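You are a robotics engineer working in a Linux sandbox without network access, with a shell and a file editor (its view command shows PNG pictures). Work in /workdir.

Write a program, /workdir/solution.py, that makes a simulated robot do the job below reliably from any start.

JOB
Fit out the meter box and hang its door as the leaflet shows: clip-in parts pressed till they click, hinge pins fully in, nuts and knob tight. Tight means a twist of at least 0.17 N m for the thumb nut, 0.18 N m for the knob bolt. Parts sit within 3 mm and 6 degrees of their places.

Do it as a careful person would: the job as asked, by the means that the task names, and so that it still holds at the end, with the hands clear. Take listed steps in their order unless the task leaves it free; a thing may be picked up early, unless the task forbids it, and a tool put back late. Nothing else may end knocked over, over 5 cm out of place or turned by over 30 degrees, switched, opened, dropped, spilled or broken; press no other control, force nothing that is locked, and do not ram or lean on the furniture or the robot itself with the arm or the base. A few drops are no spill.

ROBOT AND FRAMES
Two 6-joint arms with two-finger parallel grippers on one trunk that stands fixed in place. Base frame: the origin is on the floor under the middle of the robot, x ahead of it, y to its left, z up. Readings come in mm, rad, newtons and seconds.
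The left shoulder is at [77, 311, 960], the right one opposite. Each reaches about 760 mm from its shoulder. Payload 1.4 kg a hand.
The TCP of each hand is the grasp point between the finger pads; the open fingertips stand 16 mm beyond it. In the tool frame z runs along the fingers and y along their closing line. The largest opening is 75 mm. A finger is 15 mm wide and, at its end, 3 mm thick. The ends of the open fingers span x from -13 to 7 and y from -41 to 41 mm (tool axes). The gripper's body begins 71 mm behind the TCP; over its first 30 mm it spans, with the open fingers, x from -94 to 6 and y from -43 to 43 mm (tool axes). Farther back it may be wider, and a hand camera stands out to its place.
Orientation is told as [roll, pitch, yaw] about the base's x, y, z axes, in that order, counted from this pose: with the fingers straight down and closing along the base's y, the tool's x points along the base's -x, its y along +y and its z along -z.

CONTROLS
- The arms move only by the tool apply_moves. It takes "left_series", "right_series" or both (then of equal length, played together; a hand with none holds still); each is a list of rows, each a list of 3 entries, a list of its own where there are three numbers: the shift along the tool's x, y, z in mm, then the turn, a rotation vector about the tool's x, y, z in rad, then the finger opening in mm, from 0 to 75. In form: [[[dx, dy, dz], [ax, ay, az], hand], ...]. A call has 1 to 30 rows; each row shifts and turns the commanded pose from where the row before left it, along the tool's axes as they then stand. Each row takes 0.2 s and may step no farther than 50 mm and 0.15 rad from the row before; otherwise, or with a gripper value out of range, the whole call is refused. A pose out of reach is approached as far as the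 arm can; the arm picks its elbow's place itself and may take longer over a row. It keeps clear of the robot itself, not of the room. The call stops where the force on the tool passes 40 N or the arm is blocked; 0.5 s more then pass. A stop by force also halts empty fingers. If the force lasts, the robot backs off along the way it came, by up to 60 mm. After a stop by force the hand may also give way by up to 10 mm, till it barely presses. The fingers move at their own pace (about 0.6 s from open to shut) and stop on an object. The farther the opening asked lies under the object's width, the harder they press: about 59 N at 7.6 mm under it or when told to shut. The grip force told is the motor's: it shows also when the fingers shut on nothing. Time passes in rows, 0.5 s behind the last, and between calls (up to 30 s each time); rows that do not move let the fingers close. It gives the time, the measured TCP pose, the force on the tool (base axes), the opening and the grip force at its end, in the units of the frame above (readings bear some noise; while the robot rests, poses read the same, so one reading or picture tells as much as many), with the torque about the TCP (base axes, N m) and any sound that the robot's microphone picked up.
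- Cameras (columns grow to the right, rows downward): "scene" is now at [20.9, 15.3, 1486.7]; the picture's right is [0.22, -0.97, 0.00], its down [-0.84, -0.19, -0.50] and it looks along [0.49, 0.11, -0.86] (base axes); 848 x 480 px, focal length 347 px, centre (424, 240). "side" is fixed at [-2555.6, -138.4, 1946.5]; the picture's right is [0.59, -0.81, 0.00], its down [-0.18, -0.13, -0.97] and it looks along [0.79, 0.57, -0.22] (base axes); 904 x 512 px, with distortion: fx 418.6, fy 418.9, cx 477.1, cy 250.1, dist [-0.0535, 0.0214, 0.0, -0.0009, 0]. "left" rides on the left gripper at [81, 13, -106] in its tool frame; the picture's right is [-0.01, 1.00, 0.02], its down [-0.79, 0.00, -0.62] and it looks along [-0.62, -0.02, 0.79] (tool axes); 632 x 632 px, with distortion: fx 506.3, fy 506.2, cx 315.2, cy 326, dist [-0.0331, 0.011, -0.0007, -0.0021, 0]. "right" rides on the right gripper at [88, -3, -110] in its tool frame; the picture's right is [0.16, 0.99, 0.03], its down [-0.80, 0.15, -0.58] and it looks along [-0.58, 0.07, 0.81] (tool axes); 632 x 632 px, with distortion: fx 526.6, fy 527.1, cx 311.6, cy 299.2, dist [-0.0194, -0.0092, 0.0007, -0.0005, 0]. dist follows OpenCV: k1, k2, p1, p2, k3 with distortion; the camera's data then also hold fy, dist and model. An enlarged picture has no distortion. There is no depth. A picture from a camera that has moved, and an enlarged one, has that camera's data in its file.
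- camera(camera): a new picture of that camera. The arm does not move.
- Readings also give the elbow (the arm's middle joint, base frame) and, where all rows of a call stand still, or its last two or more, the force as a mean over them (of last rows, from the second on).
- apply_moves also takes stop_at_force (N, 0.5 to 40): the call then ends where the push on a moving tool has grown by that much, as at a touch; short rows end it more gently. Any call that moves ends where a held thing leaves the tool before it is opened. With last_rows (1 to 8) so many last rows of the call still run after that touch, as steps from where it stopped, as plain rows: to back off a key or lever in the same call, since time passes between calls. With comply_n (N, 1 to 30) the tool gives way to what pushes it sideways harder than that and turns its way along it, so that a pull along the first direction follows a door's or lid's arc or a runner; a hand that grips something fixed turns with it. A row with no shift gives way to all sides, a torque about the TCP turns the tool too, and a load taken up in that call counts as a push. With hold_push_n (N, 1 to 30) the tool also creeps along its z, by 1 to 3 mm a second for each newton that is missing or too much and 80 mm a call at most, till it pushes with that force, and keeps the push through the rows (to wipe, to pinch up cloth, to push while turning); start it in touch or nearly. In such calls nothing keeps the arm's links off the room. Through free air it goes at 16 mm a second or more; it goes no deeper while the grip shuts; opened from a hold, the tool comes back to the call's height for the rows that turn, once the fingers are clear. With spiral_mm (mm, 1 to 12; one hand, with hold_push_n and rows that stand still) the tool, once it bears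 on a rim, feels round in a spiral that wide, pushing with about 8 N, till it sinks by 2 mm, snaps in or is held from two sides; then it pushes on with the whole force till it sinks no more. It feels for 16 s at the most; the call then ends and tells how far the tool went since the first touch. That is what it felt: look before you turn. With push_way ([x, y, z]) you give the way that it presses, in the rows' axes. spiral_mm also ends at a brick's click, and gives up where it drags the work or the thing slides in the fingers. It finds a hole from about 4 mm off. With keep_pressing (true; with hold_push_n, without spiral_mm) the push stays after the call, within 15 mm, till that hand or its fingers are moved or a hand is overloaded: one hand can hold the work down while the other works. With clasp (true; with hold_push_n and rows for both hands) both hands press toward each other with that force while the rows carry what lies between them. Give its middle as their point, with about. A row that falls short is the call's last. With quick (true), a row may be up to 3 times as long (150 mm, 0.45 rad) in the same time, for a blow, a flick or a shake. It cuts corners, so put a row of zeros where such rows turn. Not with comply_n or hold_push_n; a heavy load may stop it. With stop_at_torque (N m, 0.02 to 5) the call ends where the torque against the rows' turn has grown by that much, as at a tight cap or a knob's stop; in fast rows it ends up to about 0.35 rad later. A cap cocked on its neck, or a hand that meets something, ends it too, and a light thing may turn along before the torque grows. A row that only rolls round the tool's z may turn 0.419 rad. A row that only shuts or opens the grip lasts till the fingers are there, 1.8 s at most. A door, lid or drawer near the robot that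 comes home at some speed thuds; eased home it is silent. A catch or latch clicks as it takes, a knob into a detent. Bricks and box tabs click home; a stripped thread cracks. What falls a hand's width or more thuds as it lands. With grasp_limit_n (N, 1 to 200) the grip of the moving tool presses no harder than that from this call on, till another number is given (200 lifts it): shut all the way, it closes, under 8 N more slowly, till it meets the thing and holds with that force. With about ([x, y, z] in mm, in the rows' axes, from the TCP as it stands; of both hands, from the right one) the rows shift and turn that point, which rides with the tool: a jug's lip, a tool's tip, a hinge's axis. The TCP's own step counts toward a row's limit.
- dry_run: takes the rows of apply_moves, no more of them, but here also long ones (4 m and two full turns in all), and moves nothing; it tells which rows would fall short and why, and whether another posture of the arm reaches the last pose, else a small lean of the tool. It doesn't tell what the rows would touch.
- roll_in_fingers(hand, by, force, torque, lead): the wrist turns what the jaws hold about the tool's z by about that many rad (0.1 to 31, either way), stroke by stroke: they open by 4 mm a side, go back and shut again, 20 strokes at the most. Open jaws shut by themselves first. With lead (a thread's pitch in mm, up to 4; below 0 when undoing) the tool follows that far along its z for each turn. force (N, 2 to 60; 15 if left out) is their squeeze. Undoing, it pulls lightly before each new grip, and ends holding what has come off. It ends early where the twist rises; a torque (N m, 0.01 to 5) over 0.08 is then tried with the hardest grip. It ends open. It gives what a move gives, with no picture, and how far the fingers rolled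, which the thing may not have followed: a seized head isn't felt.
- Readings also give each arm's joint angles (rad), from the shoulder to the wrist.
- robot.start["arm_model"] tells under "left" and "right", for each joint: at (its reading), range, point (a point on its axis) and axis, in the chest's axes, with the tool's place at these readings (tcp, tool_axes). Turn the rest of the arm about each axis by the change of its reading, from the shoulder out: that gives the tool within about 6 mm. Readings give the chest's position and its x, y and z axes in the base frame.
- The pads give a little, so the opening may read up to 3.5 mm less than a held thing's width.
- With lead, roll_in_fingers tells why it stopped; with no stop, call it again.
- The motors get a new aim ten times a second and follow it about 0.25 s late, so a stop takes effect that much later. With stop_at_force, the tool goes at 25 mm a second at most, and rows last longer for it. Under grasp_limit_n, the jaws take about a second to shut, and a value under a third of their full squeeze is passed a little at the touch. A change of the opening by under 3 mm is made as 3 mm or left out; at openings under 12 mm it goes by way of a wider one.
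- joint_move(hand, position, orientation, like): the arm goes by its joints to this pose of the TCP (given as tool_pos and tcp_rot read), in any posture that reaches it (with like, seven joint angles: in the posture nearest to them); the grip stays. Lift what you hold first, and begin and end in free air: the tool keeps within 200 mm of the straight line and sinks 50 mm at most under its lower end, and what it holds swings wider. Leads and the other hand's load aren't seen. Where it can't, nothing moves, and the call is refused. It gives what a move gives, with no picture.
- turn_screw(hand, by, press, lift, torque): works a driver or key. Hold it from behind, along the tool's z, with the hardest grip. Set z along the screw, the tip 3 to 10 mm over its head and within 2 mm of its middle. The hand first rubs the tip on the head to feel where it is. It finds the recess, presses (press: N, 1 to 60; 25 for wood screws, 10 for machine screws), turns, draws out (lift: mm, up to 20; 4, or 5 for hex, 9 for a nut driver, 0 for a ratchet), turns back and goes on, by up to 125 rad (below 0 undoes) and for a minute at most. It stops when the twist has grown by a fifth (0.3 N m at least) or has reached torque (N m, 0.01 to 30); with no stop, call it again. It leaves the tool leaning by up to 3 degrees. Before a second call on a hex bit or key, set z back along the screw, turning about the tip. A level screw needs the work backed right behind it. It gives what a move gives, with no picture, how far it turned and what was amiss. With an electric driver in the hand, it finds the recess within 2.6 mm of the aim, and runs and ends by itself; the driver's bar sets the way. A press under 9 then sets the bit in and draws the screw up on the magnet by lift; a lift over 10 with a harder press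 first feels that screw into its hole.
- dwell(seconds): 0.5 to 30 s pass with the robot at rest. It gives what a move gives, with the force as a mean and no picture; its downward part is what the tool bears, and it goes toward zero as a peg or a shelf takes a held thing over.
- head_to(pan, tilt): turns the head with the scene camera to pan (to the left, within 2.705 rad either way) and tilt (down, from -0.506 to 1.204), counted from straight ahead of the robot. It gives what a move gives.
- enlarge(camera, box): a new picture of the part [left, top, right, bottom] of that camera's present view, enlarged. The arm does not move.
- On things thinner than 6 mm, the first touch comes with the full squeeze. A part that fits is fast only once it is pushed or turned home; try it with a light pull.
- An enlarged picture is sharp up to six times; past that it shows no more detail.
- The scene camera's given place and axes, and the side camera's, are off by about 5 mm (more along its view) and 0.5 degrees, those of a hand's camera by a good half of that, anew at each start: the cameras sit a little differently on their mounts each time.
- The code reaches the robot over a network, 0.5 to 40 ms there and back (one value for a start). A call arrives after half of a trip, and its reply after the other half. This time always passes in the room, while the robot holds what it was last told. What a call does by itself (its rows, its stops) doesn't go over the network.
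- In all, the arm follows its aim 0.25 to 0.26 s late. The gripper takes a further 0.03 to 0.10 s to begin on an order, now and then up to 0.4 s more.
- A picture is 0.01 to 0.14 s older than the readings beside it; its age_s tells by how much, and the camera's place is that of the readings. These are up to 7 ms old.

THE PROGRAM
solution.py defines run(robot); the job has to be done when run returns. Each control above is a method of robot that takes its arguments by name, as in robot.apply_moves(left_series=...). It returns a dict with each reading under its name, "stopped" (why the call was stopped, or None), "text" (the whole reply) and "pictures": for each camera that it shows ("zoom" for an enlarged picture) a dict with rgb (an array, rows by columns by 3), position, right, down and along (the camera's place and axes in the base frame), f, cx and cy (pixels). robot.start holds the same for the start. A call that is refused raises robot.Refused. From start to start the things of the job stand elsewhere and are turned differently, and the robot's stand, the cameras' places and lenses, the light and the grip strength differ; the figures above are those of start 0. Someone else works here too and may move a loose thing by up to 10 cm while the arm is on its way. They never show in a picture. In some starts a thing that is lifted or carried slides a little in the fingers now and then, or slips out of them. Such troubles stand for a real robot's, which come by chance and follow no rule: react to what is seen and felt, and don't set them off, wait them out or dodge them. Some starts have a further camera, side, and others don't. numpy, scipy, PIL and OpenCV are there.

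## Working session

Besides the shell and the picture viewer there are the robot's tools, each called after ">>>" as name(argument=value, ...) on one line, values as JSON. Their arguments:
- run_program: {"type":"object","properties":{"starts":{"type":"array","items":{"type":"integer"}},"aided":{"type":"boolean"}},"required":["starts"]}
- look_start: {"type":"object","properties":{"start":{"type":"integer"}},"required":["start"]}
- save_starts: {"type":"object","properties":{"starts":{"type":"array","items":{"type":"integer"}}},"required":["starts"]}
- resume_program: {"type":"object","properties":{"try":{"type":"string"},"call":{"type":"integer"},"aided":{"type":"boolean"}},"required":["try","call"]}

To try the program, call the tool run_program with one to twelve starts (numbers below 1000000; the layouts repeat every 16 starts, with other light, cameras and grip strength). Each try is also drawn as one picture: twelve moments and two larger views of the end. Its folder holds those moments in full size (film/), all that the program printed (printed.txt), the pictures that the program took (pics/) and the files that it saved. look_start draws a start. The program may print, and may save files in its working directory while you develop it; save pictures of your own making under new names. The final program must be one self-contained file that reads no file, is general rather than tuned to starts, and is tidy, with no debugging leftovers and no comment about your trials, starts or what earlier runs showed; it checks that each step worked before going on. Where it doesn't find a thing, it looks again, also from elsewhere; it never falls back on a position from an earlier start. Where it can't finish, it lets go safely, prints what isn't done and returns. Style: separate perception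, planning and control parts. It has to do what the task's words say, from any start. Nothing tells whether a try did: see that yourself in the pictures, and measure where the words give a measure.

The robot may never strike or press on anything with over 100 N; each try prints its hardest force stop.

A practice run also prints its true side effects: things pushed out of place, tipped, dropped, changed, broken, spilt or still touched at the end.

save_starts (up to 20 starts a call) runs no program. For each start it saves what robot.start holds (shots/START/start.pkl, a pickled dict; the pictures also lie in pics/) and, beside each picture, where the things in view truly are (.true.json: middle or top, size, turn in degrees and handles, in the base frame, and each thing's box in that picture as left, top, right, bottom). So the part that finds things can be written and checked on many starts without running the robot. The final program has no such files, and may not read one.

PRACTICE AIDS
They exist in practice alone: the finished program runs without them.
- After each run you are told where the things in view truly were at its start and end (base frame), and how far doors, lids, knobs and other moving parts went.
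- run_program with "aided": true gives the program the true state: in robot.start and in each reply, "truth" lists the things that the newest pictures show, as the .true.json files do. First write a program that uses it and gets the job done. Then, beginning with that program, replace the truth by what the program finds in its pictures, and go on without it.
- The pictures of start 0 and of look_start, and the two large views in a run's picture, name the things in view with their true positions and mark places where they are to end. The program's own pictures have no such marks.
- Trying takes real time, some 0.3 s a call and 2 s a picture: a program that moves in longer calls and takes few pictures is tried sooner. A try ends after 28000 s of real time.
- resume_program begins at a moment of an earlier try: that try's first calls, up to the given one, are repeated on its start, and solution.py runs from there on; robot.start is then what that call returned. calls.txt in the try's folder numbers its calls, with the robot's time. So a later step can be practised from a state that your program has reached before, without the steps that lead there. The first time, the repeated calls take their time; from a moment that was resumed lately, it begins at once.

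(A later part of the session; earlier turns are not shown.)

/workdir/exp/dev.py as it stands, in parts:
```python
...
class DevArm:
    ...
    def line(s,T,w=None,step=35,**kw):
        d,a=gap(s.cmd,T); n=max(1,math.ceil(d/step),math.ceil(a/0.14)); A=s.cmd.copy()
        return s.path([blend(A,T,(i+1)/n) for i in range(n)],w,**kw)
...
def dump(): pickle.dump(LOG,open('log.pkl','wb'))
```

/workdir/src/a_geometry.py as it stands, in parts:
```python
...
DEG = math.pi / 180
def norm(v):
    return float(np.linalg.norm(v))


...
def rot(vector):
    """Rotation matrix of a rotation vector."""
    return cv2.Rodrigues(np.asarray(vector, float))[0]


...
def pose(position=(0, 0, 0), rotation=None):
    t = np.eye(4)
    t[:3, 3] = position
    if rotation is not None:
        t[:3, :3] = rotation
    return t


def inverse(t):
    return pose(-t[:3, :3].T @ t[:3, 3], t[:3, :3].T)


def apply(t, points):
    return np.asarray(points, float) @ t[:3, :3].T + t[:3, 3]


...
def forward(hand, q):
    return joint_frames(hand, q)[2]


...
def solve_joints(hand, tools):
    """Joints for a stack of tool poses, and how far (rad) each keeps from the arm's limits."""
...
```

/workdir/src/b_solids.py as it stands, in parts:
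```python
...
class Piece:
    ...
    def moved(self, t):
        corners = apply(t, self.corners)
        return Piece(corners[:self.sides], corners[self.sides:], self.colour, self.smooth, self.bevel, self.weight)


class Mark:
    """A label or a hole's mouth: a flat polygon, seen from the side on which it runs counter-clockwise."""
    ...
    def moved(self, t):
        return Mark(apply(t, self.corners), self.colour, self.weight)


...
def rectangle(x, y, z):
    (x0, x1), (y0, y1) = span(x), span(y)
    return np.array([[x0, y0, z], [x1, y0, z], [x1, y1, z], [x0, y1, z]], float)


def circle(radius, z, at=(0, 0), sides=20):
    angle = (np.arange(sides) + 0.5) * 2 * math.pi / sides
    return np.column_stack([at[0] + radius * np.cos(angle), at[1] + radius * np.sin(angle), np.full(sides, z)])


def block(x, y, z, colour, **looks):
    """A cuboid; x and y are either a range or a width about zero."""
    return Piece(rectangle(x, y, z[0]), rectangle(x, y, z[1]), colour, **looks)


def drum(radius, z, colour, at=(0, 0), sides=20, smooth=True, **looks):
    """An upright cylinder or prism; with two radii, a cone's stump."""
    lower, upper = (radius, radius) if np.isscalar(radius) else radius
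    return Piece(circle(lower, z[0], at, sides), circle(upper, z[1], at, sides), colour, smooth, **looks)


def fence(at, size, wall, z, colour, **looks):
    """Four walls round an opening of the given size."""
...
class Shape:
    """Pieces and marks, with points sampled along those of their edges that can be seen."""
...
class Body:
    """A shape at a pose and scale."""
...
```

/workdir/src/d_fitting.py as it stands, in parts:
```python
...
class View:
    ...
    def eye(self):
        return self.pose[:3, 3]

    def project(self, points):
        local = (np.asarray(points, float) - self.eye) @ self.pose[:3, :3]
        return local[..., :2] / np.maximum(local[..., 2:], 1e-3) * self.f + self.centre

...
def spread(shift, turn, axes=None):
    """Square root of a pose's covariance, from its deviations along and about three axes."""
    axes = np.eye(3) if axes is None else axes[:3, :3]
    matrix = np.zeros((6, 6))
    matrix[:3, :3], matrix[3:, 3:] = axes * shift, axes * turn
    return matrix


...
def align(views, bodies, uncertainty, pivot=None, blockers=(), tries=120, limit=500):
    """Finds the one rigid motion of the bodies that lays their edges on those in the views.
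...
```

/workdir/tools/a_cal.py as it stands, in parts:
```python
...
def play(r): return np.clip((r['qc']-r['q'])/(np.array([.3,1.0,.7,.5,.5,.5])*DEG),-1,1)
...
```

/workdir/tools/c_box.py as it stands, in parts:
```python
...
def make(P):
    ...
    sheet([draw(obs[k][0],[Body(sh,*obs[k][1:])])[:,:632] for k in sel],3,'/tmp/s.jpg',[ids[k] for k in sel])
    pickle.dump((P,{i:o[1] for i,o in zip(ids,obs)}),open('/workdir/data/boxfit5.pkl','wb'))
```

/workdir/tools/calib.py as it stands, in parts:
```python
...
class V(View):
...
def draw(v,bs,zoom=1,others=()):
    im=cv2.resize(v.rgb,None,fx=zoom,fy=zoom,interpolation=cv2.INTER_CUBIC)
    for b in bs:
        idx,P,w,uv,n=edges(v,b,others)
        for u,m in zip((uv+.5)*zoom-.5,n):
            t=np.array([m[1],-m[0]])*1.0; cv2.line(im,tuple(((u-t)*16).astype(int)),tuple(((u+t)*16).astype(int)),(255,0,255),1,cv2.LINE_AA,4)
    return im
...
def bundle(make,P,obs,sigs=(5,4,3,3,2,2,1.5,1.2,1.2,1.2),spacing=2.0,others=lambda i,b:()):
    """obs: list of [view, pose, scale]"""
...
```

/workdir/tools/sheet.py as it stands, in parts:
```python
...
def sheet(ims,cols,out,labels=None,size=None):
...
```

```bash
cd /workdir && export OMP_NUM_THREADS=1 && cat > tools/c_parts.py <<'EOF'
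from a_cal import *
ALONG_X=pose(rotation=rot(Y*math.pi/2))
def load(n):
    B,x=pickle.load(open('/workdir/data/cal.pkl','rb'))[n]; L=pickle.load(open(f'/workdir/data/views{n}.pkl','rb')); VS=[]
    for i,p in enumerate(L):
        if p['tag'] in('box','grip',''): VS.append(None); continue
        v=V(p); h=p['cam']; v.i=i
        if h!='scene':
            a=p['arms'][h]; r=dict(q=solve_joints(h,a['read'])[0],qc=solve_joints(h,a['cmd'])[0]); y=x[17:29] if h=='left' else x[29:]
            v.pose=forward(h,r['q']+y[:6]+x[5:11]*play(r))@inverse(a['read'])@v.pose@pose(y[6:9],rot(y[9:]))
        VS.append(v)
    return L[0]['truth'],VS
def carrier(P):
    w,l,h=P('w',13.3,.2),P('l',40,.001),P('h',29.6,.2)
    return [block(w,l,(0,P('h1',12)),'white',bevel=.6),block(w,l,(P('h1'),P('h2',16.5)),'white2',bevel=1.5),block(P('gw',10),P('gl',27),(P('h2'),h),'white',bevel=2.5)]
def switch(P):
    w,l,h=P('w',17.3,.2),P('l',52,.001),P('h',37.5,.2)
    return [block(w,l,(0,P('h1',22)),'white',bevel=.7),block(P('w2',17),P('l2',25),(P('h1'),P('h2',31)),'white',bevel=.7),block(P('tw',10),(P('t0',-2.5),P('t1',2.5)),(P('h2'),h),'red',bevel=1)]
def link(P):
    l,w=P('l',42,.001),P('w',15,.2)
    return [block(l,w,(0,P('h1',7)),'black',bevel=1),block(P('l2',38),P('w2',11),(P('h1'),P('h2',16.5)),'brass',bevel=.5)]+[Mark(circle(P('sr',2.8),P('h2'),(k*P('sx',12),0),12),'steel') for k in(-1,0,1)]
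def meter(P):
    w,l,h=P('w',49.6,.2),P('l',88,.001),P('h',32.6,.3)
    return [block(w,l,(0,P('h1',6)),'black',bevel=.8),block(P('w2',48),(P('y0',-19),P('y1',43)),(P('h1'),h),'black',bevel=2),block(P('tw',40),(P('t0',-41),P('t1',-22)),(P('h1'),P('th',17)),'black',bevel=.7),
      Mark(rectangle(P('lw',42),(P('l0',-14),P('l1',38)),h),'white'),Mark(rectangle(P('cw',34),(P('c0',19),P('c1',31)),h),'black')]+[Mark(circle(P('sr',2.5),P('th'),(k*P('sx',9),P('sy',-32)),12),'brass') for k in(-1.5,-.5,.5,1.5)]
def cover(P): return [block(P('l',46.5,.001),P('w',27.4,.2),(0,P('h',15.2,.2)),'yellow',bevel=.6)]
def grommet(R):
    def f(P):
        r=P('r',R,.001);h=P('h',16.3,.01)
        return [drum(P('sr',R-4.8,.01),(0,P('h0',5)),'black'),drum(r,(P('h0'),P('h1',13)),'black'),drum((r,P('r2',R-3)),(P('h1'),h),'black'),Mark(circle(P('r3',R/2),h),'hole')]
    return f
def nut(P):
    h=P('h',15,.01); return [drum(P('br',7,.5),(0,P('h0',4)),'brass'),drum(P('r',11,.001),(P('h0'),h),'brass',sides=12),Mark(circle(P('r3',3),h),'hole')]
def fuseboard(P):
    t=P('t',4,.5); it=[block(P('l',230,.001),P('w',118,.2),(0,t),'brown',bevel=.5)]
    for sx in (-1,1): it.append(Mark(circle(P('hr',3.5),t,(sx*P('hx',88),P('hy',-39,4)),12),'hole'))
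    fw,fh=P('fw',3,1),P('fh',10)
    it+=fence((P('swx',-86,4),P('swy',22,4)),(P('sww',18.5),P('swl',53.2)),fw,(t,fh),'black')
    it+=fence((P('mx',-29,4),P('my',6,4)),(P('mw',50.8),P('ml',89.2)),fw,(t,fh),'black')
    it+=fence((P('lx',36,4),P('ly',-36,4)),(P('ll',43.2),P('lw',16.2)),fw,(t,fh),'black')
    for k in (-1,0,1): it+=fence((P('fx',61,4)+k*P('fp',31),P('fy',23,4)),(P('fiw',14.5),P('fil',41.2)),P('fwall',3.5),(t,P('fbh',18,.3)),'white')
    return it
def door(P):
    h=P('h',12,2); W=P('W',260,.001); D=P('D',202); it=[block(W,D,(0,h),'steel')]
    it+=[Mark(rectangle((P('wx0',-50,4),P('wx1',-8,4)),(P('wy0',29,4),P('wy1',62,4)),h),'hole'),Mark(rectangle((P('lx0',28,4),P('lx1',86,4)),(P('ly0',27,4),P('ly1',64,4)),h),'yellow'),Mark(circle(P('hr',4),h,(0,P('hy',-79.6)),12),'hole')]
    hy=(P('hy0',-14,4),P('hy1',-5,4)); it.append(block(P('hl',62),hy,(P('hz0',32),P('hz1',40,.3)),'steel',bevel=1.5))
    for sx in (-1,1):
        it.append(block((sx*P('px0',23),sx*P('px1',31)),hy,(h,P('hz0')),'steel',bevel=1))
        xs=(sx*P('k0',101),sx*P('k1',116))
        it+=[drum(P('kr',5,.1),sorted(xs),'steel',(-P('kz',12.5),P('ky',107.3,.5)),16).moved(ALONG_X),block(xs,(P('sy',85),103),(h,h+1.5),'steel')]
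    return it
def pin(P):
    L=P('L',58.5,.001); r=P('r',2,.5)
    return [drum((.4,r),(0,P('tip',4)),'steel',sides=12),drum(r,(P('tip'),P('sh',41)),'steel',sides=12),drum(P('hr',5.25,.3),(P('sh'),L),'steel')]
MAKE={'fuse carrier':carrier,'main switch':switch,'neutral link':link,'electric meter':meter,'terminal cover':cover,'cable grommet':grommet(12.5),'earth grommet':grommet(10),'thumb nut':nut,'fuse board':fuseboard,'case door':door,'hinge pin':pin}
def sizes():
    S={}
    for n in range(16):
        tr=pickle.load(open(f'/workdir/data/scene{n}.pkl','rb'))[0]['truth']; s=(max([t for t in tr if t['name']=='case door'][0]['size'])+max([t for t in tr if t['name']=='fuse board'][0]['size']))/490
        for t in tr: S.setdefault(t['name'],[]).append(np.sort(t['size'])/s)
    for k,v in S.items(): print(k,np.mean(v,0),np.std(v,0))
if __name__=='__main__':
    names=[k for k in MAKE if any(a in k for a in sys.argv[1:])]
    OBS={k:[] for k in names}
    for n,s in ((5,268/260),(0,256/260)):
        truth,VS=load(n)
        for name in names:
            sh=Shape(MAKE[name](Par()),2 if name not in('fuse board','case door') else 4)
            for v in VS:
                if v is None or not v.p['tag'].startswith(name) or not v.p['zoom'] or (v.p['cam']=='scene' and sh.radius<100): continue
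                t=min([t for t in truth if t['name']==name],key=lambda t:norm(v.project(t['centre'])-v.size/2)); best=None
                for k in range(4):
                  for F in ([np.eye(3)] if t['tilt']<20 else [rot(Y*math.pi/2)]):
                    R=rot(Z*(t['yaw']+90*k)*DEG)@F; T=pose(t['centre']-R@sh.middle*s,R)
                    f=align([v],[Body(sh,T,s)],spread([8,8,3],[.01,.01,.05]),tries=200)
                    if best is None or f.score>best[0]: best=(f.score,f.motion@T)
                if best[0]>0.15: OBS[name].append([v,best[1],s]); v._tensor=None
        del VS
    ims=[]
    for name in names:
        P=Par(); obs=OBS[name]; print(name); big=name in('fuse board','case door')
        sh=bundle(MAKE[name],P,obs,sigs=(6,5,4,4,3,3,2,2,1.5,1.2,1,1),spacing=2 if big else 1)
        pickle.dump(P,open(f'/workdir/data/par_{name.split()[0]}_{name.split()[1]}.pkl','wb'))
        for o in [obs[i] for i in np.linspace(0,len(obs)-1,3).astype(int)]:
            im=draw(o[0],[Body(sh,*o[1:])]); c=np.clip(o[0].project(Body(sh,*o[1:]).middle).astype(int),220,412); ims.append(im[:,:632] if big else im[c[1]-220:c[1]+220,c[0]-220:c[0]+220])
        for o in obs: o[0]._tensor=None
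    sheet(ims,6 if len(ims)>9 else 3,'/tmp/s.jpg',size=320 if len(ims)>9 else None)
EOF
cd tools && python -c "
from c_parts import *
sizes()"; time python c_parts.py carrier switch link meter cover grommet nut
```

```text
fuse board [ 18.37 117.88 229.98] [0.2  0.38 0.16]
case door [ 40.19 213.43 260.02] [0.3  0.25 0.16]
hinge pin [10.47 10.47 58.44] [0.29 0.29 0.33]
cable grommet [16.36 24.33 24.95] [0.19 0.28 0.32]
earth grommet [16.36 20.06 20.44] [0.19 0.33 0.22]
thumb nut [15.36 22.13 22.13] [0.19 0.3  0.3 ]
fuse carrier [13.35 29.78 40.19] [0.2  0.28 0.3 ]
neutral link [15.36 18.37 42.14] [0.19 0.2  0.3 ]
main switch [17.37 37.31 51.79] [0.19 0.29 0.22]
electric meter [32.67 49.78 88.16] [0.32 0.23 0.36]
terminal cover [15.36 27.4  46.65] [0.19 0.31 0.23]
fuse carrier
w=13.27(0.1) l=40.00(0.0) h=29.47(0.1) h1=10.76(0.0) h2=16.05(0.0) gw=10.41(0.1) gl=28.60(0.1)
q [0.73 0.64 0.67 0.69 0.35 0.56 0.58 0.65 0.35 0.65 0.61 0.74 0.72 0.65 0.75 0.64 0.73 0.7 ]
main switch
w=17.14(0.1) l=52.00(0.0) h=37.65(0.1) h1=22.97(0.1) w2=17.22(0.1) l2=26.94(0.1) h2=31.91(0.1) tw=11.56(0.2) t0=-2.81(0.1) t1=2.74(0.1)
q [0.29 0.73 0.68 0.27 0.77 0.78]
neutral link
l=42.00(0.0) w=14.91(0.1) h1=7.98(0.1) l2=38.00(0.1) w2=10.74(0.1) h2=18.34(0.2) sr=3.13(0.0) sx=12.50(0.1)
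q [0.6  0.72 0.43 0.7  0.69 0.64]
electric meter
w=49.54(0.1) l=88.00(0.0) h=32.95(0.1) h1=7.50(0.1) w2=49.13(0.1) y0=-14.19(0.1) y1=44.22(0.1) tw=41.05(0.1) t0=-41.04(0.1) t1=-19.10(0.1) th=17.46(0.1) lw=42.59(0.1) l0=-13.73(0.1) l1=40.20(0.1) cw=35.55(0.1) c0=18.96(0.1) c1=33.16(0.1) sr=2.91(0.0) sx=9.64(0.0) sy=-29.92(0.1)
q [0.74 0.63 0.71 0.72 0.68 0.7 ]
terminal cover
l=46.50(0.0) w=27.31(0.1) h=15.13(0.1)
q [0.76 0.75 0.8  0.81 0.67 0.8 ]
cable grommet
r=12.50(0.0) h=16.30(0.0) sr=7.70(0.0) h0=5.54(0.1) h1=13.56(0.1) r2=11.58(0.0) r3=6.26(0.0)
q [0.66 0.51 0.64 0.59 0.56 0.62 0.54 0.57 0.66 0.57 0.5  0.58]
earth grommet
r=10.00(0.0) h=16.30(0.0) sr=5.20(0.0) h0=5.07(0.2) h1=13.54(0.1) r2=7.81(0.1) r3=3.93(0.1)
q [0.7  0.7  0.71]
thumb nut
h=15.00(0.0) br=6.68(0.3) h0=5.13(0.2) r=11.00(0.0) r3=3.18(0.0)
q [0.73 0.74 0.73 0.26 0.68 0.56 0.65 0.81]
real	0m10.884s
user	0m10.784s
sys	0m0.607s
```

View /tmp/s.jpg

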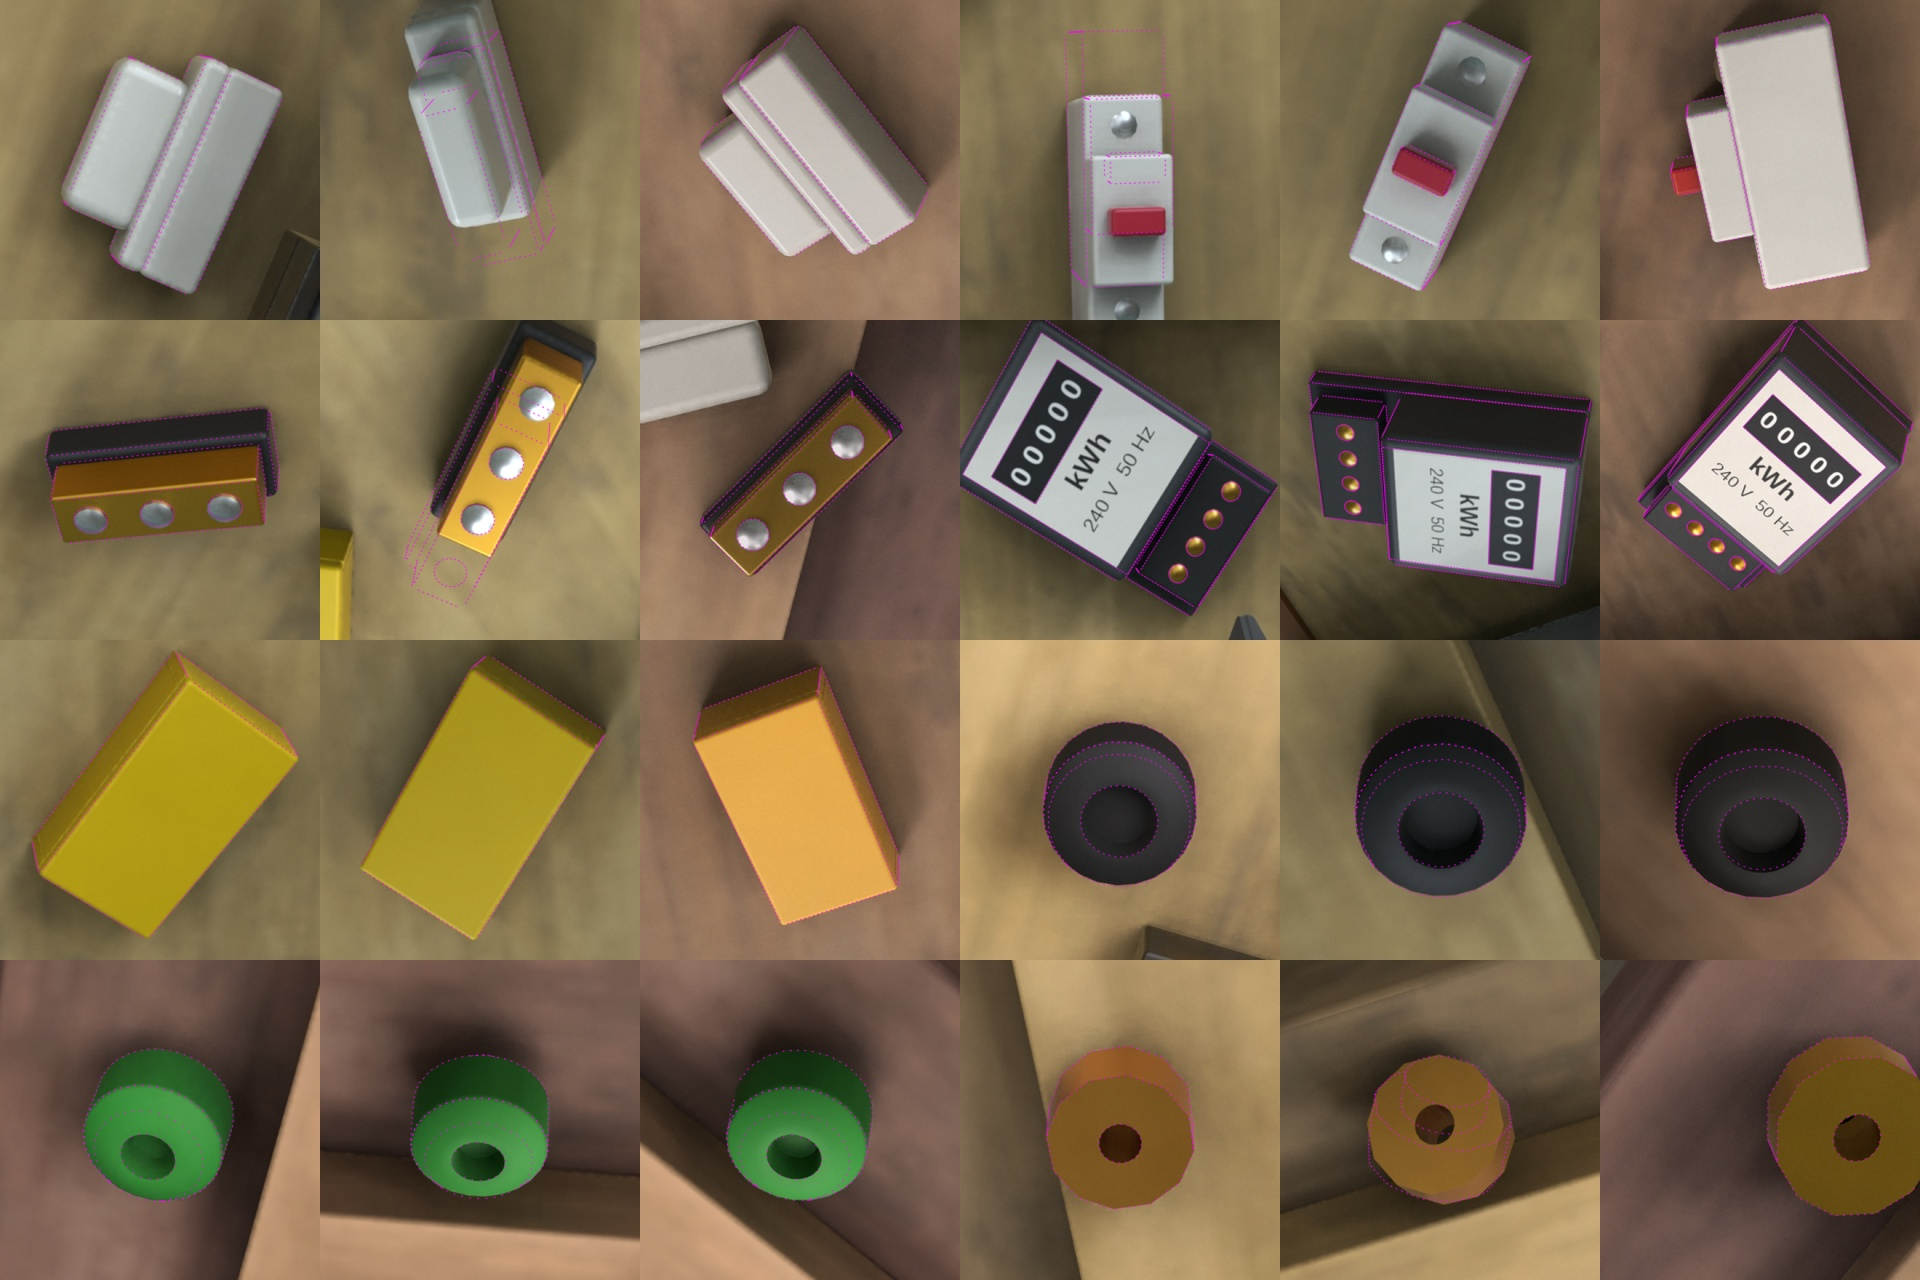

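```bash
cd /workdir/tools && export OMP_NUM_THREADS=1 && time python c_parts.py board door pin
```

```text
fuse board
t=3.96(0.1) l=230.00(0.0) w=117.91(0.1) hr=3.42(0.1) hx=88.00(0.1) hy=-35.90(0.1) fw=2.86(0.0) fh=8.74(0.1) swx=-85.38(0.1) swy=25.42(0.1) sww=17.87(0.1) swl=52.72(0.2) mx=-27.86(0.1) my=3.87(0.1) mw=50.38(0.1) ml=91.93(0.2) lx=35.17(0.1) ly=-35.99(0.1) ll=42.76(0.1) lw=16.05(0.1) fx=60.16(0.1) fp=30.64(0.0) fy=24.40(0.1) fiw=13.93(0.1) fil=40.66(0.1) fwall=4.67(0.0) fbh=18.13(0.1)
q [0.69 0.66 0.75 0.61 0.69 0.7  0.7 ]
case door
h=13.00(0.1) W=260.00(0.0) D=202.42(0.1) wx0=-50.56(0.1) wx1=-5.03(0.1) wy0=26.02(0.1) wy1=61.92(0.1) lx0=30.39(0.1) lx1=84.95(0.1) ly0=26.14(0.1) ly1=61.66(0.1) hr=4.10(0.1) hy=-79.52(0.2) hy0=-16.47(0.1) hy1=-6.56(0.1) hl=62.57(0.4) hz0=37.30(0.2) hz1=39.65(0.2) px0=24.79(0.2) px1=32.77(0.1) k0=100.83(0.1) k1=115.62(0.1) kr=5.01(0.1) kz=12.47(0.2) ky=107.22(0.1) sy=81.69(0.2)
q [0.71 0.69 0.71 0.74 0.71 0.71 0.71 0.74]
hinge pin
L=58.50(0.0) r=1.76(0.0) tip=4.54(0.4) sh=41.64(0.1) hr=5.17(0.0)
q [0.45 0.38 0.52 0.49 0.34 0.4  0.57 0.4  0.62 0.47 0.42 0.52]
real	0m8.432s
user	0m8.499s
sys	0m0.435s
```

View /tmp/s.jpg

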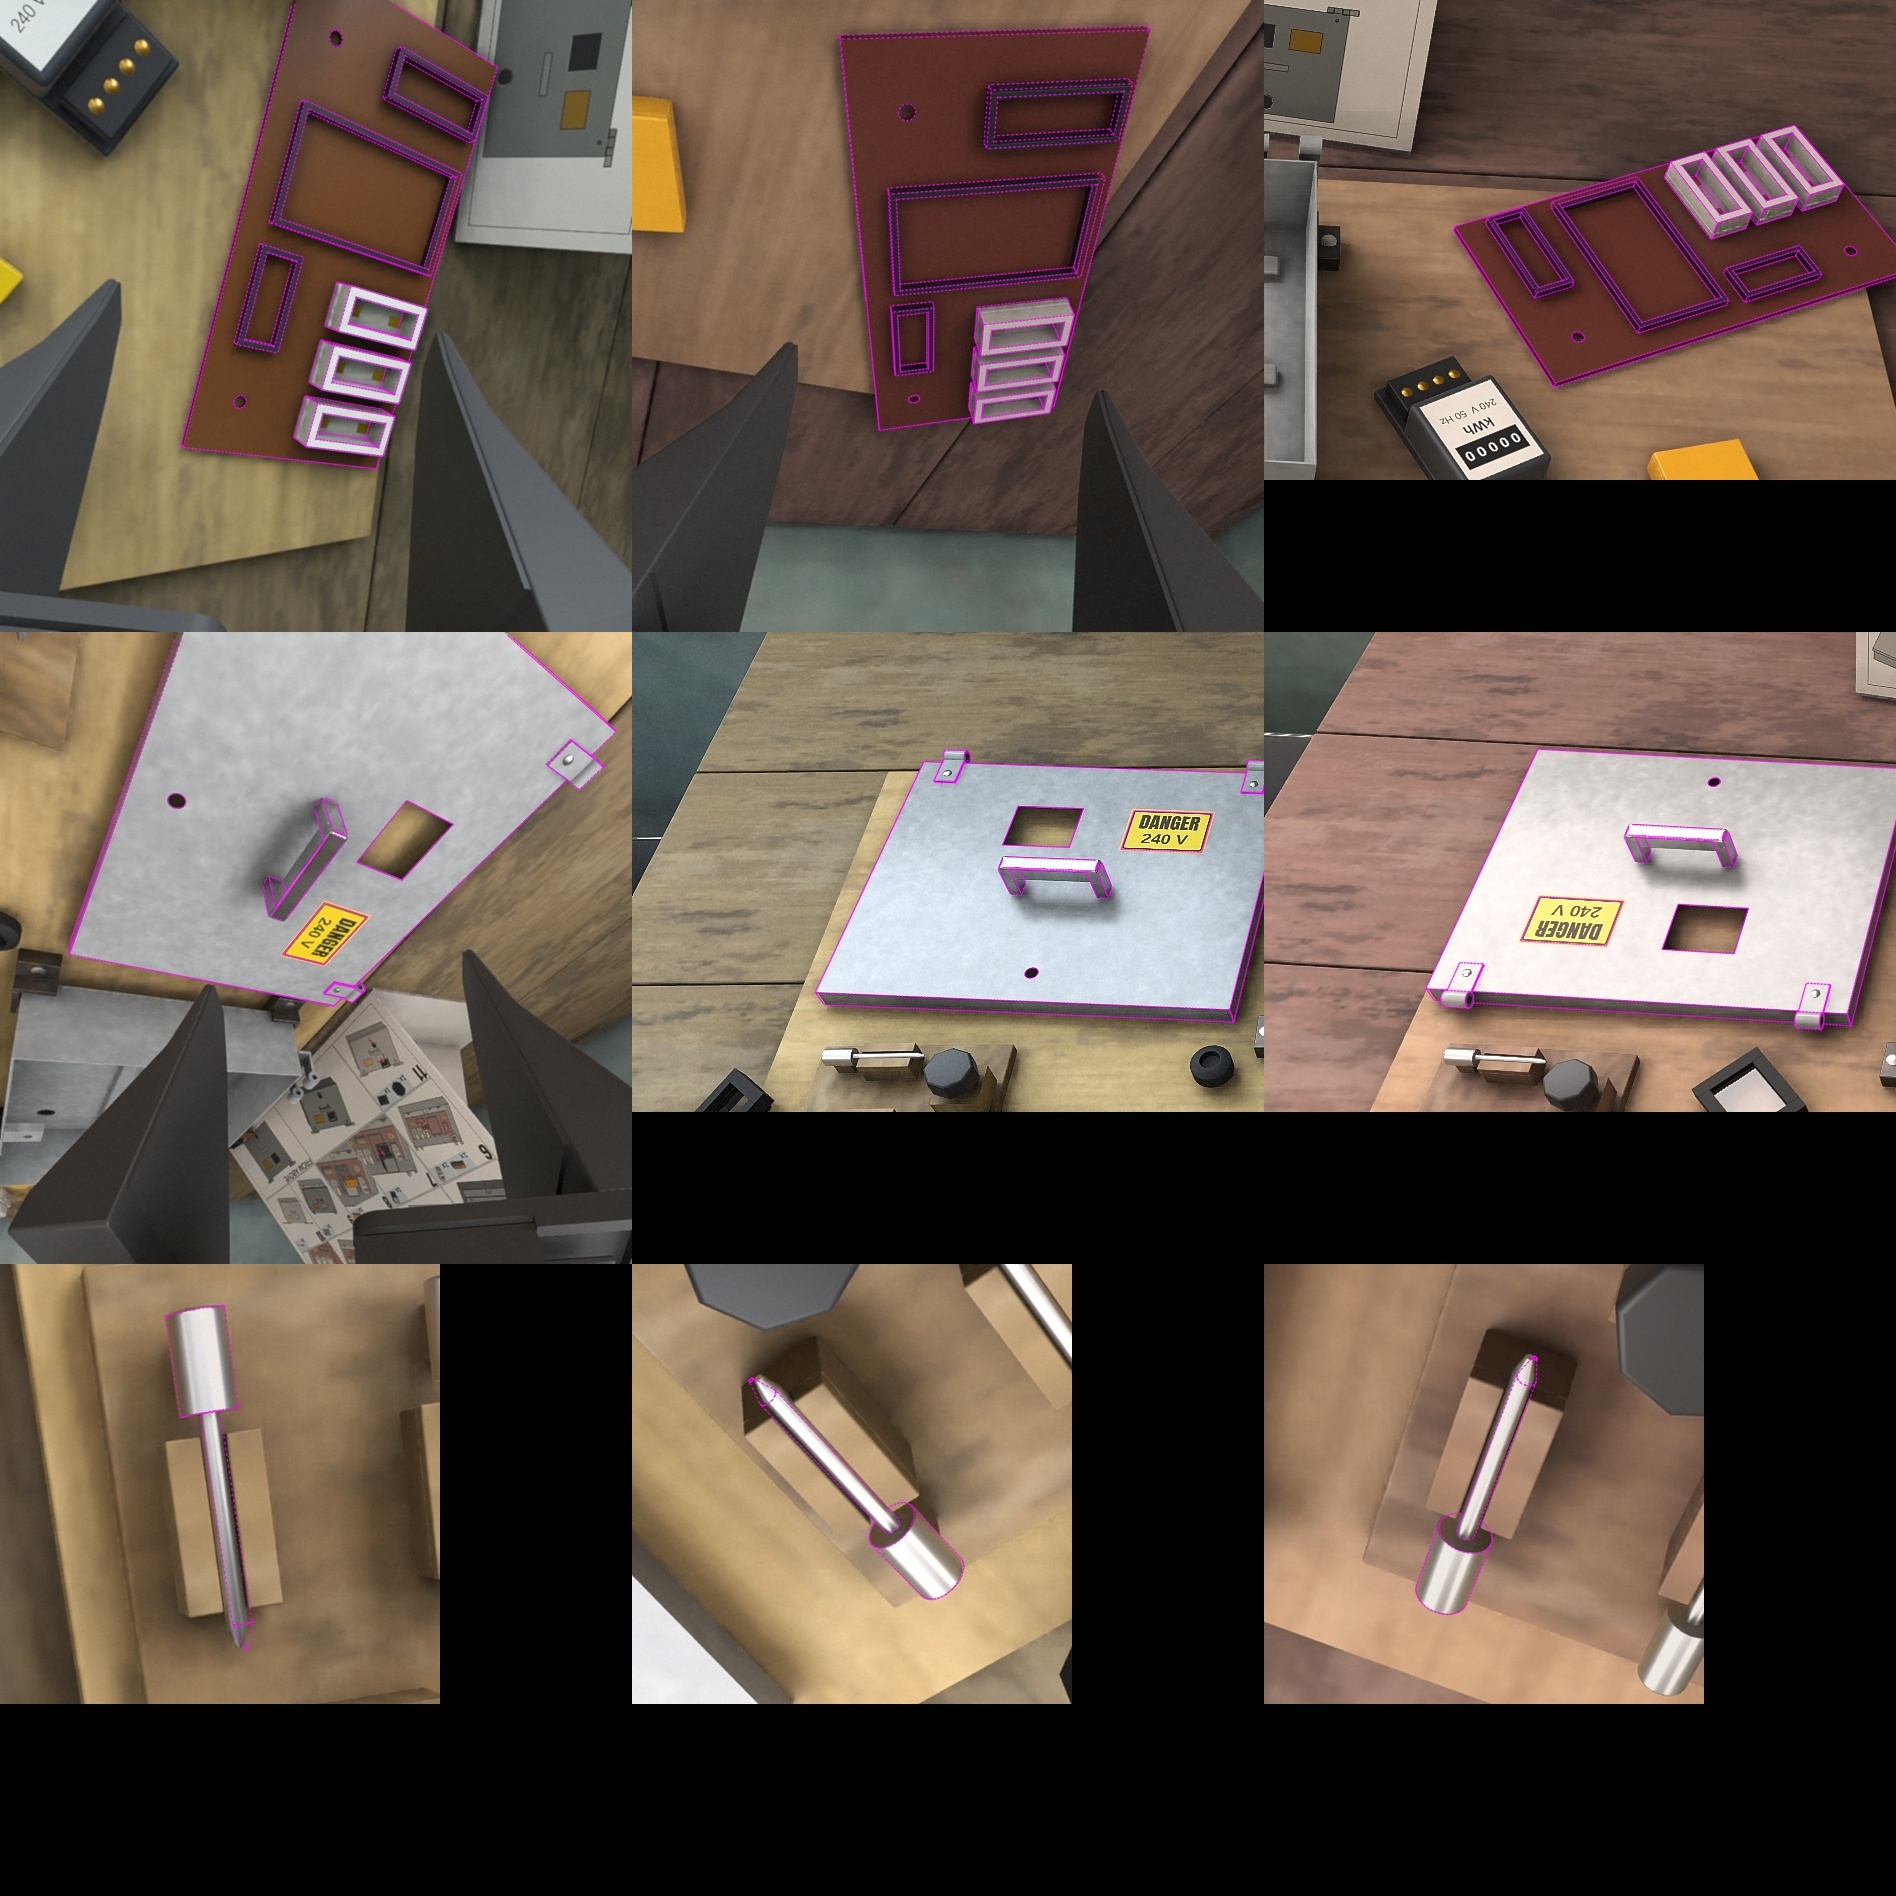

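```bash
cd /workdir && export OMP_NUM_THREADS=1
cat > tools/c_grip.py <<'EOF'
from c_parts import *
import c_box
B,x=pickle.load(open('/workdir/data/cal.pkl','rb'))[0]
L=[p for p in pickle.load(open('/workdir/data/e3.pkl','rb')) if p['tag']=='grip']
Pb,_=pickle.load(open('/workdir/data/boxfit5.pkl','rb')); sh=Shape(c_box.make(Pb),4)
S=[V(p) for p in L if p['cam']=='scene']; H=[V(p) for p in L if p['cam']!='scene']
f=align([S[0],S[2],S[4]],[Body(sh,B,256/260)],spread(8,.012),S[0].eye,tries=600); print(f.score,f.twist)
TT=[];WW=[]
for v in S:
    v.pose=inverse(f.motion)@v.pose; a=v.p['arms']['left']; r=dict(q=solve_joints('left',a['read'])[0],qc=solve_joints('left',a['cmd'])[0]); TT.append(forward('left',r['q']+x[17:23]+x[5:11]*play(r))); WW.append(a['last']['left_gripper_width'])
def rectify(v,T,o,a,b,ra,rb,k=3.5):
    A,Bq=np.meshgrid(np.arange(ra[0],ra[1],1/k),np.arange(rb[0],rb[1],1/k)); P=np.array(o)+A[...,None]*a+Bq[...,None]*b
    im=cv2.remap(v.rgb,v.project(apply(T,P)).astype(np.float32),None,cv2.INTER_CUBIC); im=(255*(im/255.)**.6).astype(np.uint8); o=im.copy()
    for g in range(-300,300,20):
        cv2.line(im,(int((g-ra[0])*k),0),(int((g-ra[0])*k),2000),(0,255,255),1); cv2.line(im,(0,int((g-rb[0])*k)),(2000,int((g-rb[0])*k)),(0,255,255),1)
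    im=cv2.addWeighted(im,.4,o,.6,0)
    for g in range(-300,300,20): cv2.putText(im,str(g),(int((g-ra[0])*k),12),0,.45,(255,0,255)); cv2.putText(im,str(g),(0,int((g-rb[0])*k)),0,.45,(255,0,255))
    print('eye in tool',apply(inverse(T),v.eye))
    return im
if __name__=='__main__':
    print(WW, inverse(H[0].p['arms']['left']['read'])@H[0].pose)
    sheet([rectify(S[0],TT[0],[0,41,0],Z,X,(-120,30),(-110,30),6),rectify(S[0],TT[0],[0,6,0],Z,X,(-230,30),(-110,125)),rectify(S[2],TT[2],[6,0,0],Z,Y,(-120,30),(-70,70),6),rectify(S[3],TT[3],[6,0,0],Z,Y,(-120,30),(-70,70),6)],2,'/tmp/s.jpg')
    sheet([(255*(H[i].rgb/255.)**.6).astype(np.uint8) for i in (0,1,3)],3,'/tmp/s1.jpg')
EOF
cd tools; python c_grip.py
```

```text
0.5005688091863858 [-5.32  4.4   0.61  0.   -0.01  0.01]
[74.5, 0.0, 75.0, 20.5, 75.0, 0.0, 75.0] [[  -0.01   -0.79   -0.61   81.08]
 [   1.      0.     -0.02   12.85]
 [   0.02   -0.61    0.79 -106.84]
 [   0.      0.      0.      1.  ]]
eye in tool [ 16.75 502.62 -73.21]
eye in tool [ 16.75 502.62 -73.21]
eye in tool [381.63 -27.36 -76.26]
eye in tool [377.56 -24.9  -78.88]
```

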